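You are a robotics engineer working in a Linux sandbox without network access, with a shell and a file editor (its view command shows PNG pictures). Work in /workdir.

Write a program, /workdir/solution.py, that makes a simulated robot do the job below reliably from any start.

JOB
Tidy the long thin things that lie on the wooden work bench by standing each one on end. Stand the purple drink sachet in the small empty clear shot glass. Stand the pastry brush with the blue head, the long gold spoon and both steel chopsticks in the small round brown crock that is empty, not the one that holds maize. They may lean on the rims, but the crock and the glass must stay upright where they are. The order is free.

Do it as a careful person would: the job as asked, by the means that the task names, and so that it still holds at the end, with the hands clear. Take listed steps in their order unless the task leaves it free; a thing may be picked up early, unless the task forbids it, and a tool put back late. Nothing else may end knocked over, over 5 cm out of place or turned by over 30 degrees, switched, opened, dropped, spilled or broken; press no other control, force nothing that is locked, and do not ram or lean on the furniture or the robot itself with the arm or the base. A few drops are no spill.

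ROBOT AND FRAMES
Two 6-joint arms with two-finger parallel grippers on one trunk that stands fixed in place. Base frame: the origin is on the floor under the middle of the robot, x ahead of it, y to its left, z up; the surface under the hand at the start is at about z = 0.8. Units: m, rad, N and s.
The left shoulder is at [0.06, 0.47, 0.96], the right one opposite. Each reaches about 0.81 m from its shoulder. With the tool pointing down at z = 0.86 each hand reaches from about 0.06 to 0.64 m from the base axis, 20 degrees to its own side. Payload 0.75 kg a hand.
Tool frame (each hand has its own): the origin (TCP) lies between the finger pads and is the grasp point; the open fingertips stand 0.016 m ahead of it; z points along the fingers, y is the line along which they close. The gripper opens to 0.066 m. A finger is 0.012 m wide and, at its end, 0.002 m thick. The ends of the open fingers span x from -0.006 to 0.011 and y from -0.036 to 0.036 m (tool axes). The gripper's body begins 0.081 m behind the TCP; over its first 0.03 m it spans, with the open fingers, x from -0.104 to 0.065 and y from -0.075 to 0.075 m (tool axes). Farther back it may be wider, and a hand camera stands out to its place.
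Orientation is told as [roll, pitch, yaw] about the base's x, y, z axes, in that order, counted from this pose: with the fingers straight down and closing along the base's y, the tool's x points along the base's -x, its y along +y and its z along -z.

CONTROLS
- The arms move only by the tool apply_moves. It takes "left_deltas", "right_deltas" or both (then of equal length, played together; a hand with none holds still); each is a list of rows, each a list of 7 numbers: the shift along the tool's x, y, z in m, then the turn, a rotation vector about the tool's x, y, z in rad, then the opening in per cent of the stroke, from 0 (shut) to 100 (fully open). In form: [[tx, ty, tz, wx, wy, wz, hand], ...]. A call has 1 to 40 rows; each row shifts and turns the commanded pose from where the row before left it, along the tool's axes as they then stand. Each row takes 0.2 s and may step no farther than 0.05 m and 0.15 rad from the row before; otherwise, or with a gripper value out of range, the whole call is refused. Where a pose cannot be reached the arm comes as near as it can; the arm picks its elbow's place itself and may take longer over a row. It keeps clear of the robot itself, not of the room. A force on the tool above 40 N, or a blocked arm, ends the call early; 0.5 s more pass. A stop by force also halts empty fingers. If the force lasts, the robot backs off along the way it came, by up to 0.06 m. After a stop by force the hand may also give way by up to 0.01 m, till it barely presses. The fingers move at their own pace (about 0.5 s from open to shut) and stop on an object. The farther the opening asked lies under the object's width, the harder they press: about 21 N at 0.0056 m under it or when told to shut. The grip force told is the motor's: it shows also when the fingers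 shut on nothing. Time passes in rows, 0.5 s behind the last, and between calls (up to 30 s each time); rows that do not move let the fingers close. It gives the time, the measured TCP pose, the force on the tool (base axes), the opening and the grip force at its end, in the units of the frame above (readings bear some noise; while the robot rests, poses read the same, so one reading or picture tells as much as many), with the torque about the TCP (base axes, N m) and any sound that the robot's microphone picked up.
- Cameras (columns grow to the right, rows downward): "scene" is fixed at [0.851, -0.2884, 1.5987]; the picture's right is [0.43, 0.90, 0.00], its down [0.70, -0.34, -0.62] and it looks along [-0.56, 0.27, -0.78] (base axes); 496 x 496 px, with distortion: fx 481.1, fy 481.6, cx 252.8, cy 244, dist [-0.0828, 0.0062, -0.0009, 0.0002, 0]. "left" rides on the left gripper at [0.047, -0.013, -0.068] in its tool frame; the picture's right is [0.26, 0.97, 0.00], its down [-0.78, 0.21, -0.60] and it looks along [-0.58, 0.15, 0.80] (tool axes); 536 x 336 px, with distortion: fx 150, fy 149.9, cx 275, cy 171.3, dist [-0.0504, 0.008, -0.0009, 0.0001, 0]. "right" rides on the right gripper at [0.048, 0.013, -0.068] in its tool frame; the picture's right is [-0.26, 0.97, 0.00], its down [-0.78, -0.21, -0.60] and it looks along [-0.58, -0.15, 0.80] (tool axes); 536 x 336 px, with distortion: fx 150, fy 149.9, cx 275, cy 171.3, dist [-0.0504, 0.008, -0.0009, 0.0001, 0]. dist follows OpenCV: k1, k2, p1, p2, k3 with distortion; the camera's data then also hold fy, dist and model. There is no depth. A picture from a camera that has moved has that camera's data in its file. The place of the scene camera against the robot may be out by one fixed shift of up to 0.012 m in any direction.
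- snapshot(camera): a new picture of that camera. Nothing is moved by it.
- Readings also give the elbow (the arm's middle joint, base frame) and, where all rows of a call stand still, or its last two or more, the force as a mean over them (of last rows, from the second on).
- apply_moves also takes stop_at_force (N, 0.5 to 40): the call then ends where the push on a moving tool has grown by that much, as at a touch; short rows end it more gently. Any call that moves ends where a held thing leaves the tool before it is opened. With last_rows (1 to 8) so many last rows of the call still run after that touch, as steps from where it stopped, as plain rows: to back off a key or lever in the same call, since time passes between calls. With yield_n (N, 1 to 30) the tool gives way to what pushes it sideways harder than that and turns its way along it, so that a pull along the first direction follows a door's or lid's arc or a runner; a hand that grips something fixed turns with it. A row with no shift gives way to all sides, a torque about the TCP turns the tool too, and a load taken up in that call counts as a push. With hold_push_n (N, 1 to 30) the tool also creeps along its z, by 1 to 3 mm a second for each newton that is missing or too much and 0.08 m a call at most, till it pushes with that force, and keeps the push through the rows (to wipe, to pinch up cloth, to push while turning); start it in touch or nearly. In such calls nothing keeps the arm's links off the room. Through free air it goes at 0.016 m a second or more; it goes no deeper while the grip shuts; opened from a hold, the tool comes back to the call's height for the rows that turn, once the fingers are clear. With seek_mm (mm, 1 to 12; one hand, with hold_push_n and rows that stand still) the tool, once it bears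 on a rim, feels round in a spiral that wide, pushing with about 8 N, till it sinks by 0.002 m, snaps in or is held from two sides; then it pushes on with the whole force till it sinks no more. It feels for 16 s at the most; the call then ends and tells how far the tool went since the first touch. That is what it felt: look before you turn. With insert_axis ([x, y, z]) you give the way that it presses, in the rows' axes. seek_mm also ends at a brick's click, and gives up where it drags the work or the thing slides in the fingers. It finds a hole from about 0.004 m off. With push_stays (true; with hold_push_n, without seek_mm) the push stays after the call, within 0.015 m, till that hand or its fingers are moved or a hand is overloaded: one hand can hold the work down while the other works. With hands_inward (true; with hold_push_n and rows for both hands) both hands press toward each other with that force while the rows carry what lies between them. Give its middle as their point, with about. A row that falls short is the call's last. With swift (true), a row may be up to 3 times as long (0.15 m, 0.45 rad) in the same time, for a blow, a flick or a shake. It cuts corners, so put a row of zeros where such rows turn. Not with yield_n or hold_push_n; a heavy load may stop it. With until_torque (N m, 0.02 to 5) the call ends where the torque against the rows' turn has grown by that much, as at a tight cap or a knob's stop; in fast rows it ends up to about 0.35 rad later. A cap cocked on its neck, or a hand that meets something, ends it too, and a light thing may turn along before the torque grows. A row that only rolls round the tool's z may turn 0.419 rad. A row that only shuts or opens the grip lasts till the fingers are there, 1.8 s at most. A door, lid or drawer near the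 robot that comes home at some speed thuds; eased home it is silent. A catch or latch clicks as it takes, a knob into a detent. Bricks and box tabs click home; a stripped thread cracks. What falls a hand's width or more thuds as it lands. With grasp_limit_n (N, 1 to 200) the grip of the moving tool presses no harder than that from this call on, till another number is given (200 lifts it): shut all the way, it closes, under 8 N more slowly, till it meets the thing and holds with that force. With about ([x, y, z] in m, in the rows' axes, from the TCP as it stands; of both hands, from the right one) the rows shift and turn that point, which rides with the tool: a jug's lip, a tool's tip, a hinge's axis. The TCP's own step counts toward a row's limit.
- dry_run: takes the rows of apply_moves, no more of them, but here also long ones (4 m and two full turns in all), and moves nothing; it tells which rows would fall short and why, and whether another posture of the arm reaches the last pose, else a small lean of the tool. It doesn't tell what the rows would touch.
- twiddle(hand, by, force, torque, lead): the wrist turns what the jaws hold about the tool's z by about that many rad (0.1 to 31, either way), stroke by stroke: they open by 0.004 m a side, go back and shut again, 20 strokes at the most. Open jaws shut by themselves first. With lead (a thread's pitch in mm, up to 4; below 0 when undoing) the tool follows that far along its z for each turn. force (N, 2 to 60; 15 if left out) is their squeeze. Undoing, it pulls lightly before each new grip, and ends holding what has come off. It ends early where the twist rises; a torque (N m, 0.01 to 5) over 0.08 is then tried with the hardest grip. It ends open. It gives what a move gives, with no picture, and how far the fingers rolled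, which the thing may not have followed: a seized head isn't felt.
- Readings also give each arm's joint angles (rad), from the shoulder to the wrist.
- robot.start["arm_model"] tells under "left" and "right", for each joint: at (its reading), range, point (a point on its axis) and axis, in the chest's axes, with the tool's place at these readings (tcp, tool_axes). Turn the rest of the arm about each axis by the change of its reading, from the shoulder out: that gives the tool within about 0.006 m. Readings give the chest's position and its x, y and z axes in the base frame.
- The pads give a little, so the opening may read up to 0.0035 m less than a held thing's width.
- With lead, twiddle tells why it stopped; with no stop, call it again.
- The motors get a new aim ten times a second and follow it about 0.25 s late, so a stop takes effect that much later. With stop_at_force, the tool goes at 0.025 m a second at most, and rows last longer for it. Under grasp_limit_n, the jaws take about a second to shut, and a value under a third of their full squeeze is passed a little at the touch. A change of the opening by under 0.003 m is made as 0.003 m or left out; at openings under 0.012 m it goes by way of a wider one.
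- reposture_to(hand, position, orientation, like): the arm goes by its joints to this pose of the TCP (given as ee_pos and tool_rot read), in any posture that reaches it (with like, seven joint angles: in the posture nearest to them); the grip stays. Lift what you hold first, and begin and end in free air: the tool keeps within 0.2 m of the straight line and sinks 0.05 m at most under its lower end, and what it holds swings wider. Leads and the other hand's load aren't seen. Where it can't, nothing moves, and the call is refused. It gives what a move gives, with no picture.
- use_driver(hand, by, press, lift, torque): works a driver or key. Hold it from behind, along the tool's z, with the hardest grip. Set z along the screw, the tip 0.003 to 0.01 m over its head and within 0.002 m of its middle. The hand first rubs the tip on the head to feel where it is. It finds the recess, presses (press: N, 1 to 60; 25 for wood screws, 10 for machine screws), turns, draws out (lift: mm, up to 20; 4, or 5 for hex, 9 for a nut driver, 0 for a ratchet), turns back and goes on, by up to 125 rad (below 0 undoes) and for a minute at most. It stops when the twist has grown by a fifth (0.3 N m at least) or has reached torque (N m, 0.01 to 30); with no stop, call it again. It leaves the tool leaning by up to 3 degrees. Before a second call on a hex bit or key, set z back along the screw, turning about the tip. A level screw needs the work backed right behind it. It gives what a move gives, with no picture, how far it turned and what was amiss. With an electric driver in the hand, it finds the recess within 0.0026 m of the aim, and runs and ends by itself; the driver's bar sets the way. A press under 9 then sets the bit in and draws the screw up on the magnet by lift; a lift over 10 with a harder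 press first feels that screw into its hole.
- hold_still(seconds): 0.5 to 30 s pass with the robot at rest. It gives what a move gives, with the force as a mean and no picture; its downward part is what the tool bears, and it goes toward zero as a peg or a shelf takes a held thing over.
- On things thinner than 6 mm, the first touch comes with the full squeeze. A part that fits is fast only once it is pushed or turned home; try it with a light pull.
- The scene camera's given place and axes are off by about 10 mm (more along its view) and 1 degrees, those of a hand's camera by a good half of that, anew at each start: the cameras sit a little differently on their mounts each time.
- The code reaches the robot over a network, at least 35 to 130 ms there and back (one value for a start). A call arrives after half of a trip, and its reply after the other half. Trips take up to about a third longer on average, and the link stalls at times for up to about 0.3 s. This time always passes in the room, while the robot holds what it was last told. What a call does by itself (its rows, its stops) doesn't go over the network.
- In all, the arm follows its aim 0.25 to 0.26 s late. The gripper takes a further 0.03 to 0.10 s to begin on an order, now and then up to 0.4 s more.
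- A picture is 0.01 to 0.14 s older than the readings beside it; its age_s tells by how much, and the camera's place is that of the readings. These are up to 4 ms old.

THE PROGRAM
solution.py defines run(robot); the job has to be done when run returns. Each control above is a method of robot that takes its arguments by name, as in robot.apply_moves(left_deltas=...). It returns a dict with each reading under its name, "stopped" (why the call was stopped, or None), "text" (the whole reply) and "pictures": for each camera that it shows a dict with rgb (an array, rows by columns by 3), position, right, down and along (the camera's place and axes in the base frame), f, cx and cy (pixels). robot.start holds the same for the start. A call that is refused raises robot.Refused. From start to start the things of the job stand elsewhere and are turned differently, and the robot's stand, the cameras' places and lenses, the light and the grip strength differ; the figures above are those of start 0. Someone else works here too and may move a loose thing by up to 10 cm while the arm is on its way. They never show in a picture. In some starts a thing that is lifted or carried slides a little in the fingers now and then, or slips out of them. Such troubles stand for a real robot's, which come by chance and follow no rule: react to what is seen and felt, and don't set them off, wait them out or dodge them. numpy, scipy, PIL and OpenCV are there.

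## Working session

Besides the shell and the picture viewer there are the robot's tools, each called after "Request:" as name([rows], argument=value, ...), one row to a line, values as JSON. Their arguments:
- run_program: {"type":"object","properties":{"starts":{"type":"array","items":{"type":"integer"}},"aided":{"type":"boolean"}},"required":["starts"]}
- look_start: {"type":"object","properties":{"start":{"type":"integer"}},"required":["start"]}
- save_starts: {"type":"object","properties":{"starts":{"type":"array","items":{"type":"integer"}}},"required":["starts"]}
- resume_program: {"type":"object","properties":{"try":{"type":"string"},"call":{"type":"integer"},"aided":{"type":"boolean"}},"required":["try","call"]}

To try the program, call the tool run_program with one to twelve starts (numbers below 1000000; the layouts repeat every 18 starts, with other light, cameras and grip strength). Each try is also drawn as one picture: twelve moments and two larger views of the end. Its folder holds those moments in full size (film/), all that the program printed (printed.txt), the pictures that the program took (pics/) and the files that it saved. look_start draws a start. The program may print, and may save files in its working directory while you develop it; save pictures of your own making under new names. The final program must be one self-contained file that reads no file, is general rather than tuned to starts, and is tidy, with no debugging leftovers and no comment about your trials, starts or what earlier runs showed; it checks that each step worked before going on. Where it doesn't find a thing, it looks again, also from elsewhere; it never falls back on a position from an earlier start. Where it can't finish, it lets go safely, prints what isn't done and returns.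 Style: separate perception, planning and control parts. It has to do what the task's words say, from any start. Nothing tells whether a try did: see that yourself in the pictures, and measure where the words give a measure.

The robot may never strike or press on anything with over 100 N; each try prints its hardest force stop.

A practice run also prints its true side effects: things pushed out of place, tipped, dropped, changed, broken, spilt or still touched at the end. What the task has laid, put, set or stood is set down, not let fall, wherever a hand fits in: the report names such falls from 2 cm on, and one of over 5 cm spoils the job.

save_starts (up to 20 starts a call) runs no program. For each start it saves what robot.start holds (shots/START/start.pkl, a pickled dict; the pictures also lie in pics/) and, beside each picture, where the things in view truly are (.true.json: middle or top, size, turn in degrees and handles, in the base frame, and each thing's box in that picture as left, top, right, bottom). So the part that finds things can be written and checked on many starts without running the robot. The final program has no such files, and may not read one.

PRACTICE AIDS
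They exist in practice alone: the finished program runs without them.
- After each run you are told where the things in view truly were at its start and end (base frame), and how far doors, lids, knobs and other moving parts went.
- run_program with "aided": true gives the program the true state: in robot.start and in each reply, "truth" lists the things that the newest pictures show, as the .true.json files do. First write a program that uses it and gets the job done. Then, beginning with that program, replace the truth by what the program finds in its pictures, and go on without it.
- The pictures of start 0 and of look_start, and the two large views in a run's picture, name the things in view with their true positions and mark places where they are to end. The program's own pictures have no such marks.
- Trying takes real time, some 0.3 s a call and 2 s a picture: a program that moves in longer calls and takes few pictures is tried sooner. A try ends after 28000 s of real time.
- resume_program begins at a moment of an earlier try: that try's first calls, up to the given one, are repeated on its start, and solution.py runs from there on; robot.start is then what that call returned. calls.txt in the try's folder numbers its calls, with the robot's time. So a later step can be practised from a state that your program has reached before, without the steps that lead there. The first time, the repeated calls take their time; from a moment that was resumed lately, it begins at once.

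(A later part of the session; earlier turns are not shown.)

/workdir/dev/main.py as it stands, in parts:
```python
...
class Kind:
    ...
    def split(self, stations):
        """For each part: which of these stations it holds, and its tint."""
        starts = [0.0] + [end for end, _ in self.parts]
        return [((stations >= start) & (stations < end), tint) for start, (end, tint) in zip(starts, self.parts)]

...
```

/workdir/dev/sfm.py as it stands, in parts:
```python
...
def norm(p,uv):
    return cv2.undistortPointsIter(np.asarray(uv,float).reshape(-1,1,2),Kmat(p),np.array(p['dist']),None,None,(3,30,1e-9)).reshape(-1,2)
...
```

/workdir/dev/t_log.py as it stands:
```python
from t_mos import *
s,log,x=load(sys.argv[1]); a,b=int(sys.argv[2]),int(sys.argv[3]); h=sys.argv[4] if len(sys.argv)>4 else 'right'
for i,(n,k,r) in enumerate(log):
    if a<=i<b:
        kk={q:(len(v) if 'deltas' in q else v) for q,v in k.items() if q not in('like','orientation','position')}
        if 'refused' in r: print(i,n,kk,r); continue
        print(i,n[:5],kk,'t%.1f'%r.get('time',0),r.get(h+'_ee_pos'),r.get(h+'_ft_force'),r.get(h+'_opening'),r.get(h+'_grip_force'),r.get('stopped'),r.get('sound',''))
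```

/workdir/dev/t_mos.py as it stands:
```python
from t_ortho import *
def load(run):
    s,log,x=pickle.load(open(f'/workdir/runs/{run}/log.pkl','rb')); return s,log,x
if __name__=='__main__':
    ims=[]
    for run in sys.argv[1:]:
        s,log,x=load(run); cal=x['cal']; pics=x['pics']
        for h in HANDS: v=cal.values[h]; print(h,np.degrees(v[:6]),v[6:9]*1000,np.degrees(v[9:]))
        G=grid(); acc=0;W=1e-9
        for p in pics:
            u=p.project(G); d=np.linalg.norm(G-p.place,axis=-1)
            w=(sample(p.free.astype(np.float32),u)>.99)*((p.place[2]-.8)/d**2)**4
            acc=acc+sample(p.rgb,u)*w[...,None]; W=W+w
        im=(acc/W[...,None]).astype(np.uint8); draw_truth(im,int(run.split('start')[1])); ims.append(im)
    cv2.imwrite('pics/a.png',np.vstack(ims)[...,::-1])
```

Request:
run_program(starts=[201,204,205,206,207,208,209,210], aided=true)

```text
start 201: the program ran to its end; ended at 622 s after 255 calls; force stops 0; side effects: crock was pushed out of place; picture: runs/011_start201/film.png
truly, at the start (base frame, m): drink sachet middle [0.447, -0.194, 0.804], turned -32.0 degrees; shot top [0.55, -0.16, 0.808], turned 90.0 degrees; pastry brush middle [0.36, -0.418, 0.806], turned 123.0 degrees; long spoon middle [0.454, 0.342, 0.802], turned 55.0 degrees; steel chopstick middle [0.437, -0.267, 0.802], turned 176.0 degrees; steel chopstick middle [0.431, 0.112, 0.802], turned -141.0 degrees; small crock middle [0.53, -0.05, 0.851], turned 90.0 degrees; small glass middle [0.55, -0.159, 0.828], turned 90.0 degrees; rice wine bowl middle [0.63, 0.092, 0.823], turned 90.0 degrees; soybean measuring cup middle [0.635, 0.22, 0.85], turned -90.0 degrees; steel cup middle [0.655, -0.04, 0.839], turned 90.0 degrees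; stone mortar middle [0.665, -0.27, 0.843], turned 90.0 degrees; tea cup middle [0.675, -0.13, 0.833], turned 90.0 degrees; garlic clove middle [0.604, -0.425, 0.81], turned 90.0 degrees; side dish plate middle [0.62, -0.425, 0.81], turned 90.0 degrees; garlic clove middle [0.628, -0.425, 0.81], turned 90.0 degrees
truly, at the end (base frame, m): drink sachet middle [0.556, -0.145, 0.867], turned -108.0 degrees; shot top [0.55, -0.161, 0.808], turned 92.0 degrees; pastry brush middle [0.527, -0.088, 0.904], turned -132.0 degrees; crock top [0.499, -0.1, 0.805], turned -21.0 degrees; long spoon middle [0.507, -0.07, 0.894], turned -122.0 degrees; steel chopstick middle [0.467, -0.106, 0.897], turned -164.0 degrees; steel chopstick middle [0.503, -0.135, 0.917], turned -88.0 degrees; hand vacuum power button middle [0.455, 0.75, 0.897], slid to -0.0 (shut 0.0, open 0.002); garlic clove middle [0.604, -0.425, 0.81], turned 90.0 degrees; side dish plate middle [0.62, -0.425, 0.81], turned 90.0 degrees; hand vacuum middle [0.536, 0.75, 0.821], turned -180.0 degrees; garlic clove middle [0.628, -0.425, 0.81], turned 90.0 degrees
truly, parts that move: hand vacuum power button slides from 0 (shut) to 2 (open) mm: -0 at the start, -0 to -0 on the way, -0 at the end
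cal 3429 cr0.42/0.11 gl0.25/0.12 sa0.56 br0.43 sp0.54 ch0.72 ch0.67
[45] sache r-1 t10 s110 l15 A0.56 g19.8 H0.74,2 H0.63,5 S0.58,20deg
[66] brush r-1 t20 s155 l10 A0.56 g16.1 H0.64,0 H0.62,0 S0.71,11deg
[88] spoon l-1 t10 s170 l13 A0.57 g6.9 H0.54,3 H0.53,5 H0.57,1 S0.74,14deg
[113] chops r+1 t10 s155 l8 A0.64 g4.6 H0.80,0 H0.70,1 S0.55,3deg
[135] chops r+1 t30 s170 l8 A0.63 g4.6 H0.68,3 cr0.24/0.07Setback with the steel chopstick: the crock is no longer in its place.
 ch0.71
[173] chops r+1 t30 s170 l8 A0.77Setback with the steel chopstick: the fingers closed to 0.0000 m, which is not its width.
 ch0.71
[192] chops r+1 t30 s170 l8 A0.76 g4.6 H0.74,3 H0.61,15 S0.68,7deg br0.26 br0.15 sp0.27 sp0.26 sp0.10 ch0.15 sa0.25 sa0.16Done: each thing was seen to stand in its vessel.
cpu 131

start 204: the program ran to its end; ended at 388 s after 173 calls; force stops 0; side effects: none; picture: runs/011_start204/film.png
truly, at the start (base frame, m): drink sachet middle [0.495, -0.23, 0.804], turned -170.0 degrees; shot top [0.572, -0.056, 0.808], turned -12.0 degrees; pastry brush middle [0.409, -0.451, 0.806], turned 10.0 degrees; long spoon middle [0.317, 0.304, 0.802], turned -88.0 degrees; steel chopstick middle [0.45, -0.28, 0.802], turned -180.0 degrees; steel chopstick middle [0.478, 0.13, 0.802], turned -129.0 degrees; small crock middle [0.412, -0.071, 0.851], turned -42.0 degrees; small glass middle [0.573, -0.056, 0.828], turned -12.0 degrees; rice wine bowl middle [0.63, 0.092, 0.823], turned 90.0 degrees; garlic clove middle [0.604, -0.425, 0.81], turned 90.0 degrees; stone mortar middle [0.665, -0.27, 0.843], turned 90.0 degrees; soybean measuring cup middle [0.635, 0.22, 0.85], turned -90.0 degrees; side dish plate middle [0.62, -0.425, 0.81], turned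 90.0 degrees; steel cup middle [0.655, -0.04, 0.839], turned 90.0 degrees; garlic clove middle [0.628, -0.425, 0.81], turned 90.0 degrees; tea cup middle [0.675, -0.13, 0.833], turned 90.0 degrees
truly, at the end (base frame, m): drink sachet middle [0.578, -0.041, 0.867], turned 72.0 degrees; shot top [0.572, -0.056, 0.808], turned -12.0 degrees; pastry brush middle [0.445, -0.062, 0.906], turned -159.0 degrees; crock top [0.412, -0.071, 0.805], turned -42.0 degrees; long spoon middle [0.378, -0.062, 0.907], turned -20.0 degrees; steel chopstick middle [0.414, -0.112, 0.91], turned -84.0 degrees; steel chopstick middle [0.401, -0.036, 0.916], turned 102.0 degrees; garlic clove middle [0.604, -0.425, 0.81], turned 90.0 degrees; side dish plate middle [0.62, -0.425, 0.81], turned 90.0 degrees; garlic clove middle [0.628, -0.425, 0.81], turned 90.0 degrees
truly, parts that move: hand vacuum power button slides from 0 (shut) to 2 (open) mm: -0 at the start, -0 to -0 on the way, -0 at the end
cal 2596 cr0.47/0.11 gl0.23/0.14 sa0.57 br0.40 sp0.37 ch0.66 ch0.48
[45] sache r+1 t10 s110 l15 A0.59 g20.1 H0.53,1 H0.59,4 S0.51,19deg
[65] brush r-1 t10 s140 l10 A0.58 g15.8 H0.79,2 H0.79,3 S0.74,16deg
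[88] spoon l+1 t0 s140 l13 A0.67 g6.9 H0.68,6 H0.68,6 H0.60,1 S0.57,22deg
[115] chops r+1 t0 s140 l8 A0.64 g4.6 H0.74,3 H0.75,3 H0.65,3 S0.72,21deg
[138] chops l+1 t0 s155 l8 A0.74 g4.6 H0.57,0 H0.61,2 S0.61,9deg br0.19 sp0.15 ch0.14 sa0.17Done: each thing was seen to stand in its vessel.
cpu 80

start 205: the program ran to its end; ended at 536 s after 222 calls; force stops 0; side effects: none; picture: runs/011_start205/film.png
truly, at the start (base frame, m): drink sachet middle [0.404, -0.044, 0.804], turned 94.0 degrees; shot top [0.548, -0.145, 0.808], turned 99.0 degrees; pastry brush middle [0.373, -0.267, 0.806], turned 2.0 degrees; crock top [0.53, 0.05, 0.805], turned 90.0 degrees; long spoon middle [0.395, 0.412, 0.802], turned -124.0 degrees; steel chopstick middle [0.422, -0.181, 0.802], turned -4.0 degrees; steel chopstick middle [0.392, 0.244, 0.802], turned -14.0 degrees; small glass middle [0.548, -0.144, 0.828], turned 99.0 degrees; small crock middle [0.53, 0.05, 0.851], turned 90.0 degrees; stone mortar middle [0.665, -0.17, 0.843], turned 90.0 degrees; garlic clove middle [0.604, -0.325, 0.81], turned 90.0 degrees; tea cup middle [0.675, -0.03, 0.833], turned 90.0 degrees; side dish plate middle [0.62, -0.325, 0.81], turned 90.0 degrees; garlic clove middle [0.628, -0.325, 0.81], turned 90.0 degrees; steel cup middle [0.655, 0.06, 0.839], turned 90.0 degrees; wooden pestle middle [0.715, -0.285, 0.895], turned 90.0 degrees
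truly, at the end (base frame, m): drink sachet middle [0.563, -0.152, 0.867], turned 157.0 degrees; shot top [0.548, -0.145, 0.808], turned 98.0 degrees; pastry brush middle [0.527, 0.016, 0.907], turned 78.0 degrees; crock top [0.53, 0.05, 0.805], turned 90.0 degrees; long spoon middle [0.511, 0.081, 0.908], turned -57.0 degrees; steel chopstick middle [0.493, 0.042, 0.915], turned 17.0 degrees; steel chopstick middle [0.504, 0.074, 0.898], turned -28.0 degrees
truly, parts that move: hand vacuum power button slides from 0 (shut) to 2 (open) mm: -0 at the start, -0 to -0 on the way, -0 at the end
cal 3148 cr0.43/0.11 gl0.20/0.18 gl0.19/0.18 gl0.18/0.15 gl0.17/0.15 sa0.56 br0.46 sp0.45 ch0.72 ch0.61
[63] sache r+1 t0 s110 l15 A0.47 g19.6 H0.62,4 H0.63,3 H0.67,4 S0.66,23deg
[86] brush r+1 t10 s170 l10 A0.62 g16.6 H0.78,1 H0.71,0 S0.73,13deg
[108] spoon l-1 t20 s140 l12 A0.63 g7.0 H0.66,0 H0.62,1 S0.76,15deg
[131] chops l+1 t10 s185 l8 A0.69 g4.6 H0.60,1 H0.63,1 S0.58,43deg
[154] chops r+1 t20 s185 l8 A0.70 g4.5 H0.62,0 H0.48,9 S0.52,11deg br0.11 sp0.23 sp0.13 ch0.20 ch0.22 ch0.16 sa0.29 sa0.20 sa0.17Done: each thing was seen to stand in its vessel.
cpu 139

start 206: the program ran to its end; ended at 453 s after 205 calls; force stops 0; side effects: none; picture: runs/011_start206/film.png
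truly, at the start (base frame, m): drink sachet middle [0.518, -0.139, 0.804], turned 172.0 degrees; shot top [0.583, 0.01, 0.808], turned -8.0 degrees; pastry brush middle [0.483, -0.284, 0.806], turned 160.0 degrees; long spoon middle [0.502, 0.462, 0.802], turned 144.0 degrees; steel chopstick middle [0.488, -0.165, 0.802], turned 0.0 degrees; steel chopstick middle [0.51, 0.3, 0.802], turned -180.0 degrees; small crock middle [0.443, 0.029, 0.851], turned -128.0 degrees; small glass middle [0.584, 0.01, 0.828], turned -8.0 degrees; rice wine bowl middle [0.68, 0.192, 0.823], turned 90.0 degrees; steel cup middle [0.705, 0.06, 0.839], turned 90.0 degrees; soybean measuring cup middle [0.685, 0.32, 0.85], turned -90.0 degrees; thick wooden board middle [0.7, -0.76, 0.814], turned -90.0 degrees
truly, at the end (base frame, m): drink sachet middle [0.587, 0.027, 0.867], turned 78.0 degrees; shot top [0.583, 0.011, 0.808], turned -7.0 degrees; pastry brush middle [0.443, 0.058, 0.899], turned -78.0 degrees; crock top [0.443, 0.03, 0.805], turned -127.0 degrees; long spoon middle [0.414, 0.051, 0.906], turned -29.0 degrees; steel chopstick middle [0.419, -0.004, 0.907], turned 68.0 degrees; steel chopstick middle [0.41, 0.047, 0.903], turned 151.0 degrees
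cal 6993 cr0.52/0.13 gl0.34/0.10 sa0.57 br0.49 sp0.47 ch0.73 ch0.61
[45] sache r+1 t0 s110 l15 A0.63 g19.6 H0.59,0 H0.71,3 S0.57,21deg
[67] brush r+1 t-15 s155 l8 A0.64 g16.3 H0.77,11 H0.75,13 H0.79,2 S0.81,7deg
[93] spoon l-1 t20 s140 l13 A0.55 g7.0 H0.65,1 H0.67,4 S0.56,12deg
[115] chops l-1 t10 s155 l8 A0.78 g4.6 H0.76,1 H0.73,1 S0.70,10deg
[139] chops r-1 t10 s155 l8 A0.70 g4.6 H0.64,0 H0.55,1 S0.57,8deg br0.05 sp0.35 sp0.22 sp0.18 ch0.31 ch0.10 sa0.22 sa0.19Done: each thing was seen to stand in its vessel.
cpu 110

start 207: the program ran to its end; ended at 464 s after 192 calls; force stops 0; side effects: none; picture: runs/011_start207/film.png
truly, at the start (base frame, m): drink sachet middle [0.496, -0.239, 0.804], turned 33.0 degrees; shot top [0.63, -0.138, 0.808], turned 99.0 degrees; pastry brush middle [0.504, -0.436, 0.806], turned -148.0 degrees; crock top [0.489, -0.022, 0.805], turned 41.0 degrees; long spoon middle [0.464, 0.344, 0.802], turned -174.0 degrees; steel chopstick middle [0.503, -0.323, 0.802], turned -13.0 degrees; steel chopstick middle [0.445, 0.14, 0.802], turned 20.0 degrees; small crock middle [0.489, -0.022, 0.851], turned 41.0 degrees; garlic clove middle [0.654, -0.425, 0.81], turned 90.0 degrees; side dish plate middle [0.67, -0.425, 0.81], turned 90.0 degrees; garlic clove middle [0.678, -0.425, 0.81], turned 90.0 degrees; stone mortar middle [0.715, -0.27, 0.843], turned 90.0 degrees; small glass middle [0.63, -0.137, 0.828], turned 99.0 degrees; wooden pestle middle [0.765, -0.385, 0.895], turned 90.0 degrees; rice wine bowl middle [0.68, 0.092, 0.823], turned 90.0 degrees; soybean measuring cup middle [0.685, 0.22, 0.85], turned -90.0 degrees
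truly, at the end (base frame, m): drink sachet middle [0.647, -0.138, 0.868], turned -179.0 degrees; shot top [0.631, -0.139, 0.808], turned 99.0 degrees; pastry brush middle [0.498, -0.055, 0.905], turned 112.0 degrees; crock top [0.489, -0.022, 0.805], turned 41.0 degrees; long spoon middle [0.489, 0.016, 0.905], turned -89.0 degrees; steel chopstick middle [0.526, -0.014, 0.915], turned -164.0 degrees; steel chopstick middle [0.449, -0.02, 0.914], turned 177.0 degrees
truly, parts that move: hand vacuum power button slides from 0 (shut) to 2 (open) mm: -0 at the start, -0 to -0 on the way, -0 at the end
cal 4094 cr0.47/0.13 gl0.22/0.11 sa0.59 br0.47 sp0.47 ch0.66 ch0.65
[45] sache r-1 t10 s110 l15 A0.48 g20.2 H0.63,3 H0.58,20 S0.63,13deg
[67] brush r+1 t-15 s155 l8 A0.54 g16.4 H0.68,3 H0.74,3 H0.76,3 S0.62,17deg
[90] spoon l+1 t0 s155 l13 A0.61 g7.0 H0.67,4 H0.72,4 H0.70,3 S0.68,19deg
[114] chops r-1 t10 s185 l8 A0.75 g4.7 H0.62,0 H0.58,11 S0.65,12deg
[136] chops l+1 t0 s155 l8 A0.67 g4.7 H0.67,1 H0.72,2 S0.59,14deg br0.05 sp0.24 sp0.11 ch0.24 ch0.25 ch0.15 sa0.06Done: each thing was seen to stand in its vessel.
cpu 95

start 208: the program ran to its end; ended at 473 s after 210 calls; force stops 0; side effects: none; picture: runs/011_start208/film.png
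truly, at the start (base frame, m): drink sachet middle [0.411, -0.129, 0.804], turned -159.0 degrees; shot top [0.416, -0.019, 0.808], turned -160.0 degrees; pastry brush middle [0.375, -0.305, 0.806], turned -135.0 degrees; long spoon middle [0.471, 0.451, 0.802], turned -17.0 degrees; steel chopstick middle [0.517, -0.188, 0.802], turned 99.0 degrees; steel chopstick middle [0.459, 0.316, 0.802], turned -15.0 degrees; small crock middle [0.463, 0.147, 0.851], turned -26.0 degrees; small glass middle [0.415, -0.019, 0.828], turned -160.0 degrees; rice wine bowl middle [0.63, 0.192, 0.823], turned 90.0 degrees; steel cup middle [0.655, 0.06, 0.839], turned 90.0 degrees; soybean measuring cup middle [0.635, 0.32, 0.85], turned -90.0 degrees; tea cup middle [0.675, -0.03, 0.833], turned 90.0 degrees
truly, at the end (base frame, m): drink sachet middle [0.414, -0.002, 0.868], turned 95.0 degrees; shot top [0.416, -0.018, 0.808], turned -160.0 degrees; pastry brush middle [0.431, 0.135, 0.907], turned 26.0 degrees; crock top [0.463, 0.147, 0.805], turned -26.0 degrees; long spoon middle [0.48, 0.18, 0.907], turned -118.0 degrees; steel chopstick middle [0.464, 0.11, 0.916], turned -93.0 degrees; steel chopstick middle [0.444, 0.179, 0.916], turned -60.0 degrees; hand vacuum power button middle [0.456, 0.85, 0.897], slid to -0.0 (shut 0.0, open 0.002)
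truly, parts that move: hand vacuum power button slides from 0 (shut) to 2 (open) mm: -0 at the start, -0 to -0 on the way, -0 at the end
cal 3672 cr0.47/0.12 gl0.28/0.16 sa0.55 br0.45 sp0.45 ch0.67 ch0.64
[45] sache r+1 t0 s90 l15 A0.57 g20.1 H0.52,0 H0.50,8 S0.60,21deg
[66] brush r+1 t20 s155 l10 A0.62 g16.2 H0.67,3 H0.69,1 H0.68,2 S0.76,13deg
[93] spoon l-1 t10 s170 l12 A0.68 g6.9 H0.56,4 H0.53,4 H0.65,4 S0.59,14deg
[116] chops l-1 t10 s200 l8 A0.81 g4.8 H0.74,3 H0.73,3 H0.64,5 S0.60,9deg
[141] chops r-1 t10 s185 l8 A0.65 g4.5 H0.56,4 H0.70,4 H0.65,3 S0.63,9deg br0.14 sp0.27 sp0.23 sp0.21 sp0.15 ch0.26 ch0.19 sa0.17Done: each thing was seen to stand in its vessel.
cpu 114

start 209: the program ran to its end; ended at 488 s after 222 calls; force stops 0; side effects: none; picture: runs/011_start209/film.png
truly, at the start (base frame, m): drink sachet middle [0.506, -0.207, 0.804], turned -173.0 degrees; shot top [0.569, -0.027, 0.808], turned -162.0 degrees; pastry brush middle [0.353, -0.413, 0.806], turned -57.0 degrees; long spoon middle [0.393, 0.387, 0.802], turned -178.0 degrees; steel chopstick middle [0.45, -0.28, 0.802], turned -180.0 degrees; steel chopstick middle [0.526, 0.312, 0.802], turned 89.0 degrees; small crock middle [0.449, 0.062, 0.851], turned 173.0 degrees; small glass middle [0.568, -0.027, 0.828], turned -162.0 degrees; rice wine bowl middle [0.63, 0.092, 0.823], turned 90.0 degrees; soybean measuring cup middle [0.635, 0.22, 0.85], turned -90.0 degrees; steel cup middle [0.655, -0.04, 0.839], turned 90.0 degrees; tea cup middle [0.675, -0.13, 0.833], turned 90.0 degrees
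truly, at the end (base frame, m): drink sachet middle [0.576, -0.011, 0.867], turned 63.0 degrees; shot top [0.569, -0.027, 0.808], turned -161.0 degrees; pastry brush middle [0.478, 0.078, 0.907], turned -153.0 degrees; crock top [0.449, 0.062, 0.805], turned 172.0 degrees; long spoon middle [0.412, 0.064, 0.907], turned -3.0 degrees; steel chopstick middle [0.445, 0.027, 0.898], turned -81.0 degrees; steel chopstick middle [0.44, 0.098, 0.916], turned 100.0 degrees; hand vacuum power button middle [0.456, 0.75, 0.897], slid to -0.0 (shut 0.0, open 0.002); garlic clove middle [0.604, -0.425, 0.81], turned 90.0 degrees; side dish plate middle [0.62, -0.425, 0.81], turned 90.0 degrees; garlic clove middle [0.628, -0.425, 0.81], turned 90.0 degrees; hand vacuum middle [0.536, 0.75, 0.821], turned -180.0 degrees
truly, parts that move: hand vacuum power button slides from 0 (shut) to 2 (open) mm: -0 at the start, -0 to -0 on the way, -0 at the end
cal 5701 cr0.51/0.12 gl0.24/0.11 sa0.57 br0.47 sp0.46 ch0.72 ch0.61
[45] sache r+1 t10 s110 l15 A0.71 g19.8 H0.57,2 H0.62,12 S0.65,22deg
[67] brush r+1 t20 s140 l10 A0.58 g15.8 H0.74,4 H0.73,4 H0.75,3 S0.71,12deg
[92] spoon l+1 t10 s140 l13 A0.66 g6.8 H0.60,2 H0.78,3 S0.43,9deg
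[114] chops r+1 t0 s140 l8 A0.70 g4.3 H0.40,3 H0.71,1 S0.57,26deg
[137] chops l-1 t10 s155 l8 A0.66 g4.3 cr0.29/0.04Setback with the steel chopstick: no free way for the left arm.
 ch0.52
[171] chops l-1 t10 s155 l8 A0.66 g4.3 H0.64,1 H0.56,3 S0.50,3deg br0.16 sp0.29 sp0.08 ch0.26 ch0.16 sa0.13Done: each thing was seen to stand in its vessel.
cpu 110

start 210: the program ran to its end; ended at 474 s after 207 calls; force stops 0; side effects: none; picture: runs/011_start210/film.png
truly, at the start (base frame, m): drink sachet middle [0.362, -0.177, 0.804], turned -141.0 degrees; shot top [0.542, -0.181, 0.808], turned 99.0 degrees; pastry brush middle [0.474, -0.362, 0.806], turned -129.0 degrees; long spoon middle [0.438, 0.361, 0.802], turned -35.0 degrees; steel chopstick middle [0.45, -0.23, 0.802], turned -180.0 degrees; steel chopstick middle [0.46, 0.25, 0.802], turned -180.0 degrees; small crock middle [0.422, 0.025, 0.851], turned 55.0 degrees; small glass middle [0.542, -0.18, 0.828], turned 99.0 degrees; rice wine bowl middle [0.63, 0.142, 0.823], turned 90.0 degrees; steel cup middle [0.655, 0.01, 0.839], turned 90.0 degrees; soybean measuring cup middle [0.635, 0.27, 0.85], turned -90.0 degrees; tea cup middle [0.675, -0.08, 0.833], turned 90.0 degrees; stone mortar middle [0.665, -0.22, 0.843], turned 90.0 degrees; garlic clove middle [0.604, -0.375, 0.81], turned 90.0 degrees; side dish plate middle [0.62, -0.375, 0.81], turned 90.0 degrees
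truly, at the end (base frame, m): drink sachet middle [0.557, -0.189, 0.867], turned 156.0 degrees; shot top [0.542, -0.181, 0.808], turned 99.0 degrees; pastry brush middle [0.417, -0.008, 0.907], turned 82.0 degrees; crock top [0.422, 0.025, 0.805], turned 55.0 degrees; long spoon middle [0.453, 0.044, 0.907], turned -148.0 degrees; steel chopstick middle [0.383, 0.016, 0.907], turned -151.0 degrees; steel chopstick middle [0.435, 0.062, 0.909], turned 71.0 degrees; garlic clove middle [0.604, -0.375, 0.81], turned 90.0 degrees
truly, parts that move: hand vacuum power button slides from 0 (shut) to 2 (open) mm: -0 at the start, -0 to -0 on the way, -0 at the end
cal 6760 cr0.50/0.12 gl0.25/0.12 sa0.49 br0.48 sp0.51 ch0.71 ch0.71
[45] sache r+1 t10 s110 l15 A0.51 g19.8 H0.69,2 H0.67,4 S0.66,24deg
[66] brush r+1 t-15 s155 l8 A0.57 g16.5 H0.64,1 H0.74,4 S0.76,14deg
[88] spoon l-1 t10 s140 l12 A0.72Setback with the long spoon: the fingers closed to 0.0000 m, which is not its width.
 sp0.42
[108] spoon l+1 t0 s185 l12 A0.72 g7.0 H0.57,2 H0.71,1 S0.70,15deg
[132] chops l+1 t0 s140 l8 A0.69 g4.6 H0.63,3 H0.59,6 S0.62,5deg
[155] chops r-1 t10 s155 l8 A0.72 g4.6 H0.62,1 H0.64,4 S0.63,21deg br0.06 sp0.21 sp0.13 ch0.32 ch0.12 sa0.14Done: each thing was seen to stand in its vessel.
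cpu 111
```

```bash
cd /workdir/dev; python t_log.py 011_start201 118 215 right | cut -c1-190; cat > t_tr.py <<'E'
from t_mos import *
s,log,x=load(sys.argv[1]); names=sys.argv[2].split(','); last={}
for i,(n,k,r) in enumerate(log):
    for t in r.get('truth') or []:
        if any(q in t['name'] for q in names):
            p=np.array(t.get('centre',t.get('top',t.get('middle',[0,0,0])))); key=t['name']
            near=[v for v in last.get(key,[]) if np.linalg.norm(v-p)<0.002]
            if not near: last.setdefault(key,[]).append(p); print(i,t['name'],p.round(3).tolist(),t.get('yaw'),t.get('tilt'))
E
python t_tr.py 011_start201 crock,chopstick | tail -40
```

```text
118 apply {'right_deltas': 2} t265.8 [0.3944, -0.2592, 0.8295] [-1.4, -1.0, -8.8] 0.0302 0.1 None 
119 apply {'right_deltas': 3} t266.9 [0.3937, -0.2607, 0.8165] [1.7, 1.5, 10.3] 0.0303 0.5 None 
120 apply {'right_deltas': 2} t268.0 [0.3939, -0.2606, 0.8163] [0.4, 2.3, 16.8] 0.0306 0.9 None 
121 apply {'right_deltas': 1} t268.8 [0.3939, -0.2605, 0.8166] [0.7, 1.5, -1.6] 0.0306 0.9 None 
122 apply {'right_deltas': 3, 'grasp_limit_n': 20.0} t270.9 [0.3942, -0.2605, 0.8167] [2.7, 1.0, 0.0] 0.0046 21.9 None 
123 snaps {'camera': 'left'} t0.0 None None None None None 
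124 apply {'right_deltas': 6} t272.8 [0.3941, -0.2616, 0.8618] [-0.5, -0.2, -9.5] 0.0046 22.3 None 
125 apply {'right_deltas': 40} t281.8 [0.506, -0.0975, 1.0728] [-13.9, -6.3, 0.7] 0.0046 22.3 None 
126 snaps {'camera': 'left'} t0.0 None None None None None 
127 apply {'right_deltas': 6} t283.8 [0.5058, -0.0963, 1.0231] [3.1, 1.0, 4.8] 0.0046 22.3 None 
128 apply {'right_deltas': 7} t285.8 [0.5052, -0.0956, 0.9656] [3.0, 2.6, 4.6] 0.0046 21.9 None 
129 apply {'right_deltas': 4} t287.2 [0.5052, -0.0959, 0.9531] [-0.9, -0.5, 4.8] 0.0046 21.4 None 
130 apply {'right_deltas': 1} t287.9 [0.5052, -0.0957, 0.9539] [-5.9, -3.1, -3.7] 0.0046 21.7 None 
131 snaps {'camera': 'left'} t0.0 None None None None None 
132 apply {'right_deltas': 3} t289.9 [0.5054, -0.0956, 0.9543] [-0.1, 0.5, 0.6] 0.0175 0.1 None 
133 apply {'right_deltas': 7} t291.9 [0.4926, -0.1435, 0.9569] [13.2, 6.9, -8.3] 0.0175 0.0 None 
134 snaps {'camera': 'left'} t0.0 None None None None None 
135 apply {'left_deltas': 28} t299.8 [0.4926, -0.1439, 0.9582] [11.7, 6.9, -6.1] 0.0175 0.0 None 
136 apply {'right_deltas': 24} t305.7 [0.3773, 0.0776, 0.8646] [-8.3, -19.5, 0.2] 0.066 0.0 None 
137 apply {'left_deltas': 19} t310.1 [0.3775, 0.078, 0.8645] [-8.4, -20.5, 0.5] 0.066 0.1 None 
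138 snaps {'camera': 'right'} t0.0 None None None None None 
139 apply {'right_deltas': 5} t311.8 [0.3758, 0.0756, 0.826] [-1.8, -5.3, 3.7] 0.03 0.2 None 
140 apply {'right_deltas': 3} t313.0 [0.376, 0.0766, 0.8167] [1.6, 4.3, 5.6] 0.03 0.1 None 
141 apply {'right_deltas': 2} t313.9 [0.3759, 0.0768, 0.8163] [1.5, 5.0, 8.2] 0.0302 0.3 None 
142 apply {'right_deltas': 1} t314.7 [0.3759, 0.0768, 0.8163] [-0.7, -1.9, -3.1] 0.03 0.1 None 
143 apply {'right_deltas': 3, 'grasp_limit_n': 20.0} t316.9 [0.3754, 0.0786, 0.817] [2.3, 4.0, 0.2] 0.0046 20.2 None 
144 snaps {'camera': 'left'} t0.0 None None None None None 
145 apply {'right_deltas': 6} t318.7 [0.3755, 0.0794, 0.8601] [-0.2, -0.7, -8.3] 0.0046 19.9 None 
146 apply {'right_deltas': 40} t327.8 [0.4841, -0.1733, 1.0836] [-14.9, -3.3, -5.4] 0.0046 20.3 None 
147 apply {'right_deltas': 6} t329.5 [0.5256, -0.1033, 1.09] [-19.2, -8.0, -5.8] 0.0046 20.0 None 
148 snaps {'camera': 'left'} t0.0 None None None None None 
149 apply {'right_deltas': 3} t331.0 [0.5257, -0.1032, 1.09] [-19.5, -7.3, -5.1] 0.0046 20.1 None 
150 apply {'left_deltas': 19} t335.4 [0.5256, -0.103, 1.09] [-20.1, -7.5, -5.5] 0.0046 20.5 None 
151 apply {'right_deltas': 40} t344.4 [0.4214, 0.0185, 1.0368] [-8.5, -15.5, -3.7] 0.0046 20.0 None 
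152 apply {'right_deltas': 10} t347.1 [0.3752, 0.0757, 0.8602] [-1.6, -3.1, 3.2] 0.0046 20.2 None 
153 apply {'right_deltas': 4} t348.4 [0.3751, 0.0769, 0.828] [1.8, 4.8, 4.8] 0.0046 19.7 None 
154 apply {'right_deltas': 3} t349.6 [0.3752, 0.0774, 0.8166] [-0.1, 1.2, 4.5] 0.0046 20.5 None 
155 apply {'right_deltas': 2} t350.6 [0.3759, 0.0781, 0.8166] [1.8, 7.5, 7.2] 0.0046 20.3 None 
156 apply {'right_deltas': 1} t351.3 [0.3765, 0.0791, 0.8194] [-4.7, -9.3, -4.3] 0.0046 20.2 None 
157 apply {'right_deltas': 3} t352.7 [0.3769, 0.0793, 0.82] [-3.1, -7.7, -3.7] 0.0306 0.0 None 
158 apply {'right_deltas': 6} t354.5 [0.3778, 0.0813, 0.8661] [-1.4, -1.6, -7.3] 0.0306 0.1 None 
159 apply {'right_deltas': 11} t357.7 [0.4075, -0.0752, 0.976] [2.7, 4.5, -5.4] 0.0655 0.0 None 
160 snaps {'camera': 'right'} t0.0 None None None None None 
161 apply {'right_deltas': 40} t367.0 [0.4617, -0.1278, 1.0126] [-11.5, -11.2, -5.3] 0.0655 0.1 None 
162 apply {'right_deltas': 11} t369.8 [0.4955, -0.1096, 1.0107] [-13.9, -12.1, -3.6] 0.0655 0.0 None 
163 snaps {'camera': 'right'} t0.0 None None None None None 
164 apply {'right_deltas': 20} t375.0 [0.3587, 0.021, 0.9254] [-6.2, -11.5, -0.1] 0.0655 0.1 None 
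165 snaps {'camera': 'right'} t0.0 None None None None None 
166 apply {'right_deltas': 16} t379.5 [0.3004, -0.5007, 1.1002] [1.4, 0.7, -4.4] 0.0655 0.0 None 
167 apply {'left_deltas': 13} t382.8 [0.3004, -0.5016, 1.1008] [0.2, 1.1, -6.1] 0.0655 0.0 None 
168 snaps {'camera': 'left'} t0.0 None None None None None 
169 apply {'left_deltas': 22} t387.9 [0.3004, -0.5016, 1.1009] [0.3, 1.6, -6.6] 0.0655 0.0 None 
170 snaps {'camera': 'left'} t0.0 None None None None None 
171 apply {'left_deltas': 9} t390.4 [0.3004, -0.5016, 1.1009] [0.4, 1.8, -6.3] 0.0655 0.1 None 
172 snaps {'camera': 'left'} t0.0 None None None None None 
173 apply {'left_deltas': 18} t399.5 [0.3004, -0.5015, 1.1009] [0.1, 0.6, -5.1] 0.0655 0.1 None 
174 apply {'right_deltas': 32} t406.9 [0.3767, 0.0771, 0.8616] [-8.4, -18.2, 1.5] 0.0655 0.1 None 
175 apply {'left_deltas': 15} t410.6 [0.3765, 0.0781, 0.8611] [-9.6, -18.5, 1.5] 0.0655 0.1 None 
176 snaps {'camera': 'right'} t0.0 None None None None None 
177 apply {'right_deltas': 4} t412.1 [0.3747, 0.0802, 0.8286] [1.8, 4.0, 4.3] 0.03 0.0 None 
178 apply {'right_deltas': 2} t413.2 [0.3752, 0.0782, 0.8259] [8.0, 17.2, -3.4] 0.03 0.1 None 
179 apply {'right_deltas': 3} t414.4 [0.3757, 0.0779, 0.8162] [-7.7, -13.3, 4.8] 0.0299 0.0 None 
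180 apply {'right_deltas': 2} t415.4 [0.376, 0.078, 0.8162] [-4.5, -6.4, 7.7] 0.03 0.0 None 
181 apply {'right_deltas': 1} t416.1 [0.3768, 0.0795, 0.8183] [-3.9, -11.5, -3.7] 0.03 0.0 None 
182 apply {'right_deltas': 3, 'grasp_limit_n': 20.0} t418.3 [0.3765, 0.0807, 0.8197] [-5.4, -11.8, -2.1] 0.0 6.3 None 
183 apply {'right_deltas': 3} t419.7 [0.3775, 0.0803, 0.8202] [-2.1, -5.8, -2.6] 0.03 0.0 None 
184 apply {'right_deltas': 6} t421.4 [0.3786, 0.0821, 0.8624] [-1.0, -0.6, -8.5] 0.03 0.0 None 
185 apply {'right_deltas': 32} t428.8 [0.3034, -0.5036, 1.0979] [-9.2, 2.4, -9.5] 0.03 0.1 None 
186 apply {'left_deltas': 7} t430.8 [0.3034, -0.504, 1.0981] [-8.6, 1.7, -9.5] 0.03 0.0 None 
187 snaps {'camera': 'left'} t0.0 None None None None None 
188 apply {'left_deltas': 22} t435.9 [0.3034, -0.504, 1.0981] [-8.2, 1.8, -9.7] 0.03 0.1 None 
189 snaps {'camera': 'left'} t0.0 None None None None None 
190 apply {'left_deltas': 9} t438.4 [0.3034, -0.504, 1.0982] [-9.3, 2.0, -8.8] 0.03 0.0 None 
191 snaps {'camera': 'left'} t0.0 None None None None None 
192 apply {'left_deltas': 18} t447.6 [0.3034, -0.504, 1.0982] [-8.6, 2.0, -8.4] 0.03 0.1 None 
193 apply {'right_deltas': 33} t455.2 [0.3788, 0.0779, 0.8645] [-8.1, -18.8, 2.3] 0.066 0.2 None 
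194 apply {'left_deltas': 15} t458.9 [0.379, 0.0784, 0.8645] [-8.9, -18.5, 1.7] 0.066 0.0 None 
195 snaps {'camera': 'right'} t0.0 None None None None None 
196 apply {'right_deltas': 5} t460.6 [0.3752, 0.0793, 0.8274] [-3.2, -10.0, 2.9] 0.03 0.0 None 
197 apply {'right_deltas': 3} t461.7 [0.3753, 0.08, 0.8194] [1.9, 4.7, 4.8] 0.03 0.1 None 
198 apply {'right_deltas': 2} t462.7 [0.3753, 0.0792, 0.8163] [-1.6, -2.5, 6.7] 0.03 0.1 None 
199 apply {'right_deltas': 1} t463.5 [0.3753, 0.0793, 0.8164] [0.1, 2.0, -3.2] 0.03 0.0 None 
200 apply {'right_deltas': 3, 'grasp_limit_n': 20.0} t466.1 [0.3753, 0.0793, 0.8164] [-0.1, 1.5, -0.4] 0.0046 20.3 None 
201 snaps {'camera': 'left'} t0.0 None None None None None 
202 apply {'right_deltas': 6} t468.0 [0.3755, 0.0783, 0.8593] [-0.6, -0.9, -7.0] 0.0046 19.7 None 
203 apply {'right_deltas': 40} t477.0 [0.3807, -0.1484, 1.1241] [0.1, 1.3, -8.1] 0.0046 19.6 None 
204 apply {'right_deltas': 12} t480.0 [0.4964, -0.151, 1.0904] [-16.8, -5.6, -3.9] 0.0046 20.7 None 
205 snaps {'camera': 'left'} t0.0 None None None None None 
206 apply {'right_deltas': 6} t482.1 [0.4959, -0.1502, 1.0442] [3.3, -0.7, 5.5] 0.0046 19.7 None 
207 apply {'right_deltas': 7} t484.1 [0.4952, -0.1494, 0.9893] [3.9, 0.9, 5.8] 0.0046 20.0 None 
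208 apply {'right_deltas': 4} t485.4 [0.4957, -0.1484, 0.9741] [4.0, -0.6, 4.5] 0.0046 19.9 None 
209 apply {'right_deltas': 1} t486.2 [0.4963, -0.148, 0.9761] [-8.2, -1.0, -4.8] 0.0046 20.4 None 
210 snaps {'camera': 'left'} t0.0 None None None None None 
211 apply {'right_deltas': 3} t488.2 [0.4966, -0.1479, 0.9766] [-1.3, 0.8, 0.9] 0.0185 0.0 None 
212 apply {'right_deltas': 7} t490.2 [0.498, -0.1938, 0.9963] [17.8, 5.3, -3.5] 0.0185 0.1 None 
213 snaps {'camera': 'left'} t0.0 None None None None None 
214 apply {'left_deltas': 15} t494.4 [0.4979, -0.1938, 0.9964] [15.8, 5.4, -4.3] 0.0185 0.1 None 
0 steel chopstick [0.437, -0.267, 0.802] 176.0 0
0 steel chopstick [0.431, 0.112, 0.802] -141.0 0
0 small crock [0.53, -0.05, 0.851] 90.0 0
4 crock [0.53, -0.05, 0.805] 90.0 None
124 steel chopstick [0.437, -0.268, 0.847] 176.0 1
125 steel chopstick [0.519, -0.085, 1.039] -107.0 98
127 steel chopstick [0.519, -0.084, 0.989] -104.0 98
128 steel chopstick [0.52, -0.083, 0.931] -102.0 98
129 steel chopstick [0.52, -0.084, 0.919] -100.0 98
132 steel chopstick [0.523, -0.082, 0.897] -98.0 125
133 steel chopstick [0.519, -0.096, 0.897] -101.0 133
133 small crock [0.529, -0.058, 0.855] 89.0 8
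136 crock [0.497, -0.082, 0.805] 9.0 None
136 steel chopstick [0.467, -0.065, 0.898] 167.0 125
136 small crock [0.497, -0.082, 0.851] 9.0 0
145 steel chopstick [0.43, 0.115, 0.845] -141.0 1
146 steel chopstick [0.503, -0.167, 1.025] 164.0 86
147 steel chopstick [0.529, -0.085, 1.035] -91.0 99
151 steel chopstick [0.48, 0.048, 1.029] -149.0 8
152 steel chopstick [0.429, 0.111, 0.844] -141.0 1
153 steel chopstick [0.43, 0.112, 0.812] -141.0 1
156 steel chopstick [0.431, 0.114, 0.804] -141.0 0
157 steel chopstick [0.432, 0.114, 0.802] -141.0 0
159 steel chopstick [0.478, -0.082, 0.909] -156.0 109
161 crock [0.501, -0.098, 0.805] -19.0 None
161 steel chopstick [0.468, -0.107, 0.898] -162.0 126
161 small crock [0.501, -0.098, 0.851] -19.0 0
164 crock [0.499, -0.1, 0.805] -21.0 None
164 small crock [0.499, -0.1, 0.851] -21.0 0
203 steel chopstick [0.386, -0.147, 1.061] 99.0 82
204 steel chopstick [0.5, -0.132, 1.034] -90.0 98
206 steel chopstick [0.501, -0.131, 0.988] -89.0 98
207 steel chopstick [0.502, -0.136, 0.932] -104.0 93
208 steel chopstick [0.502, -0.135, 0.917] -90.0 93
209 steel chopstick [0.503, -0.135, 0.919] -92.0 93
```

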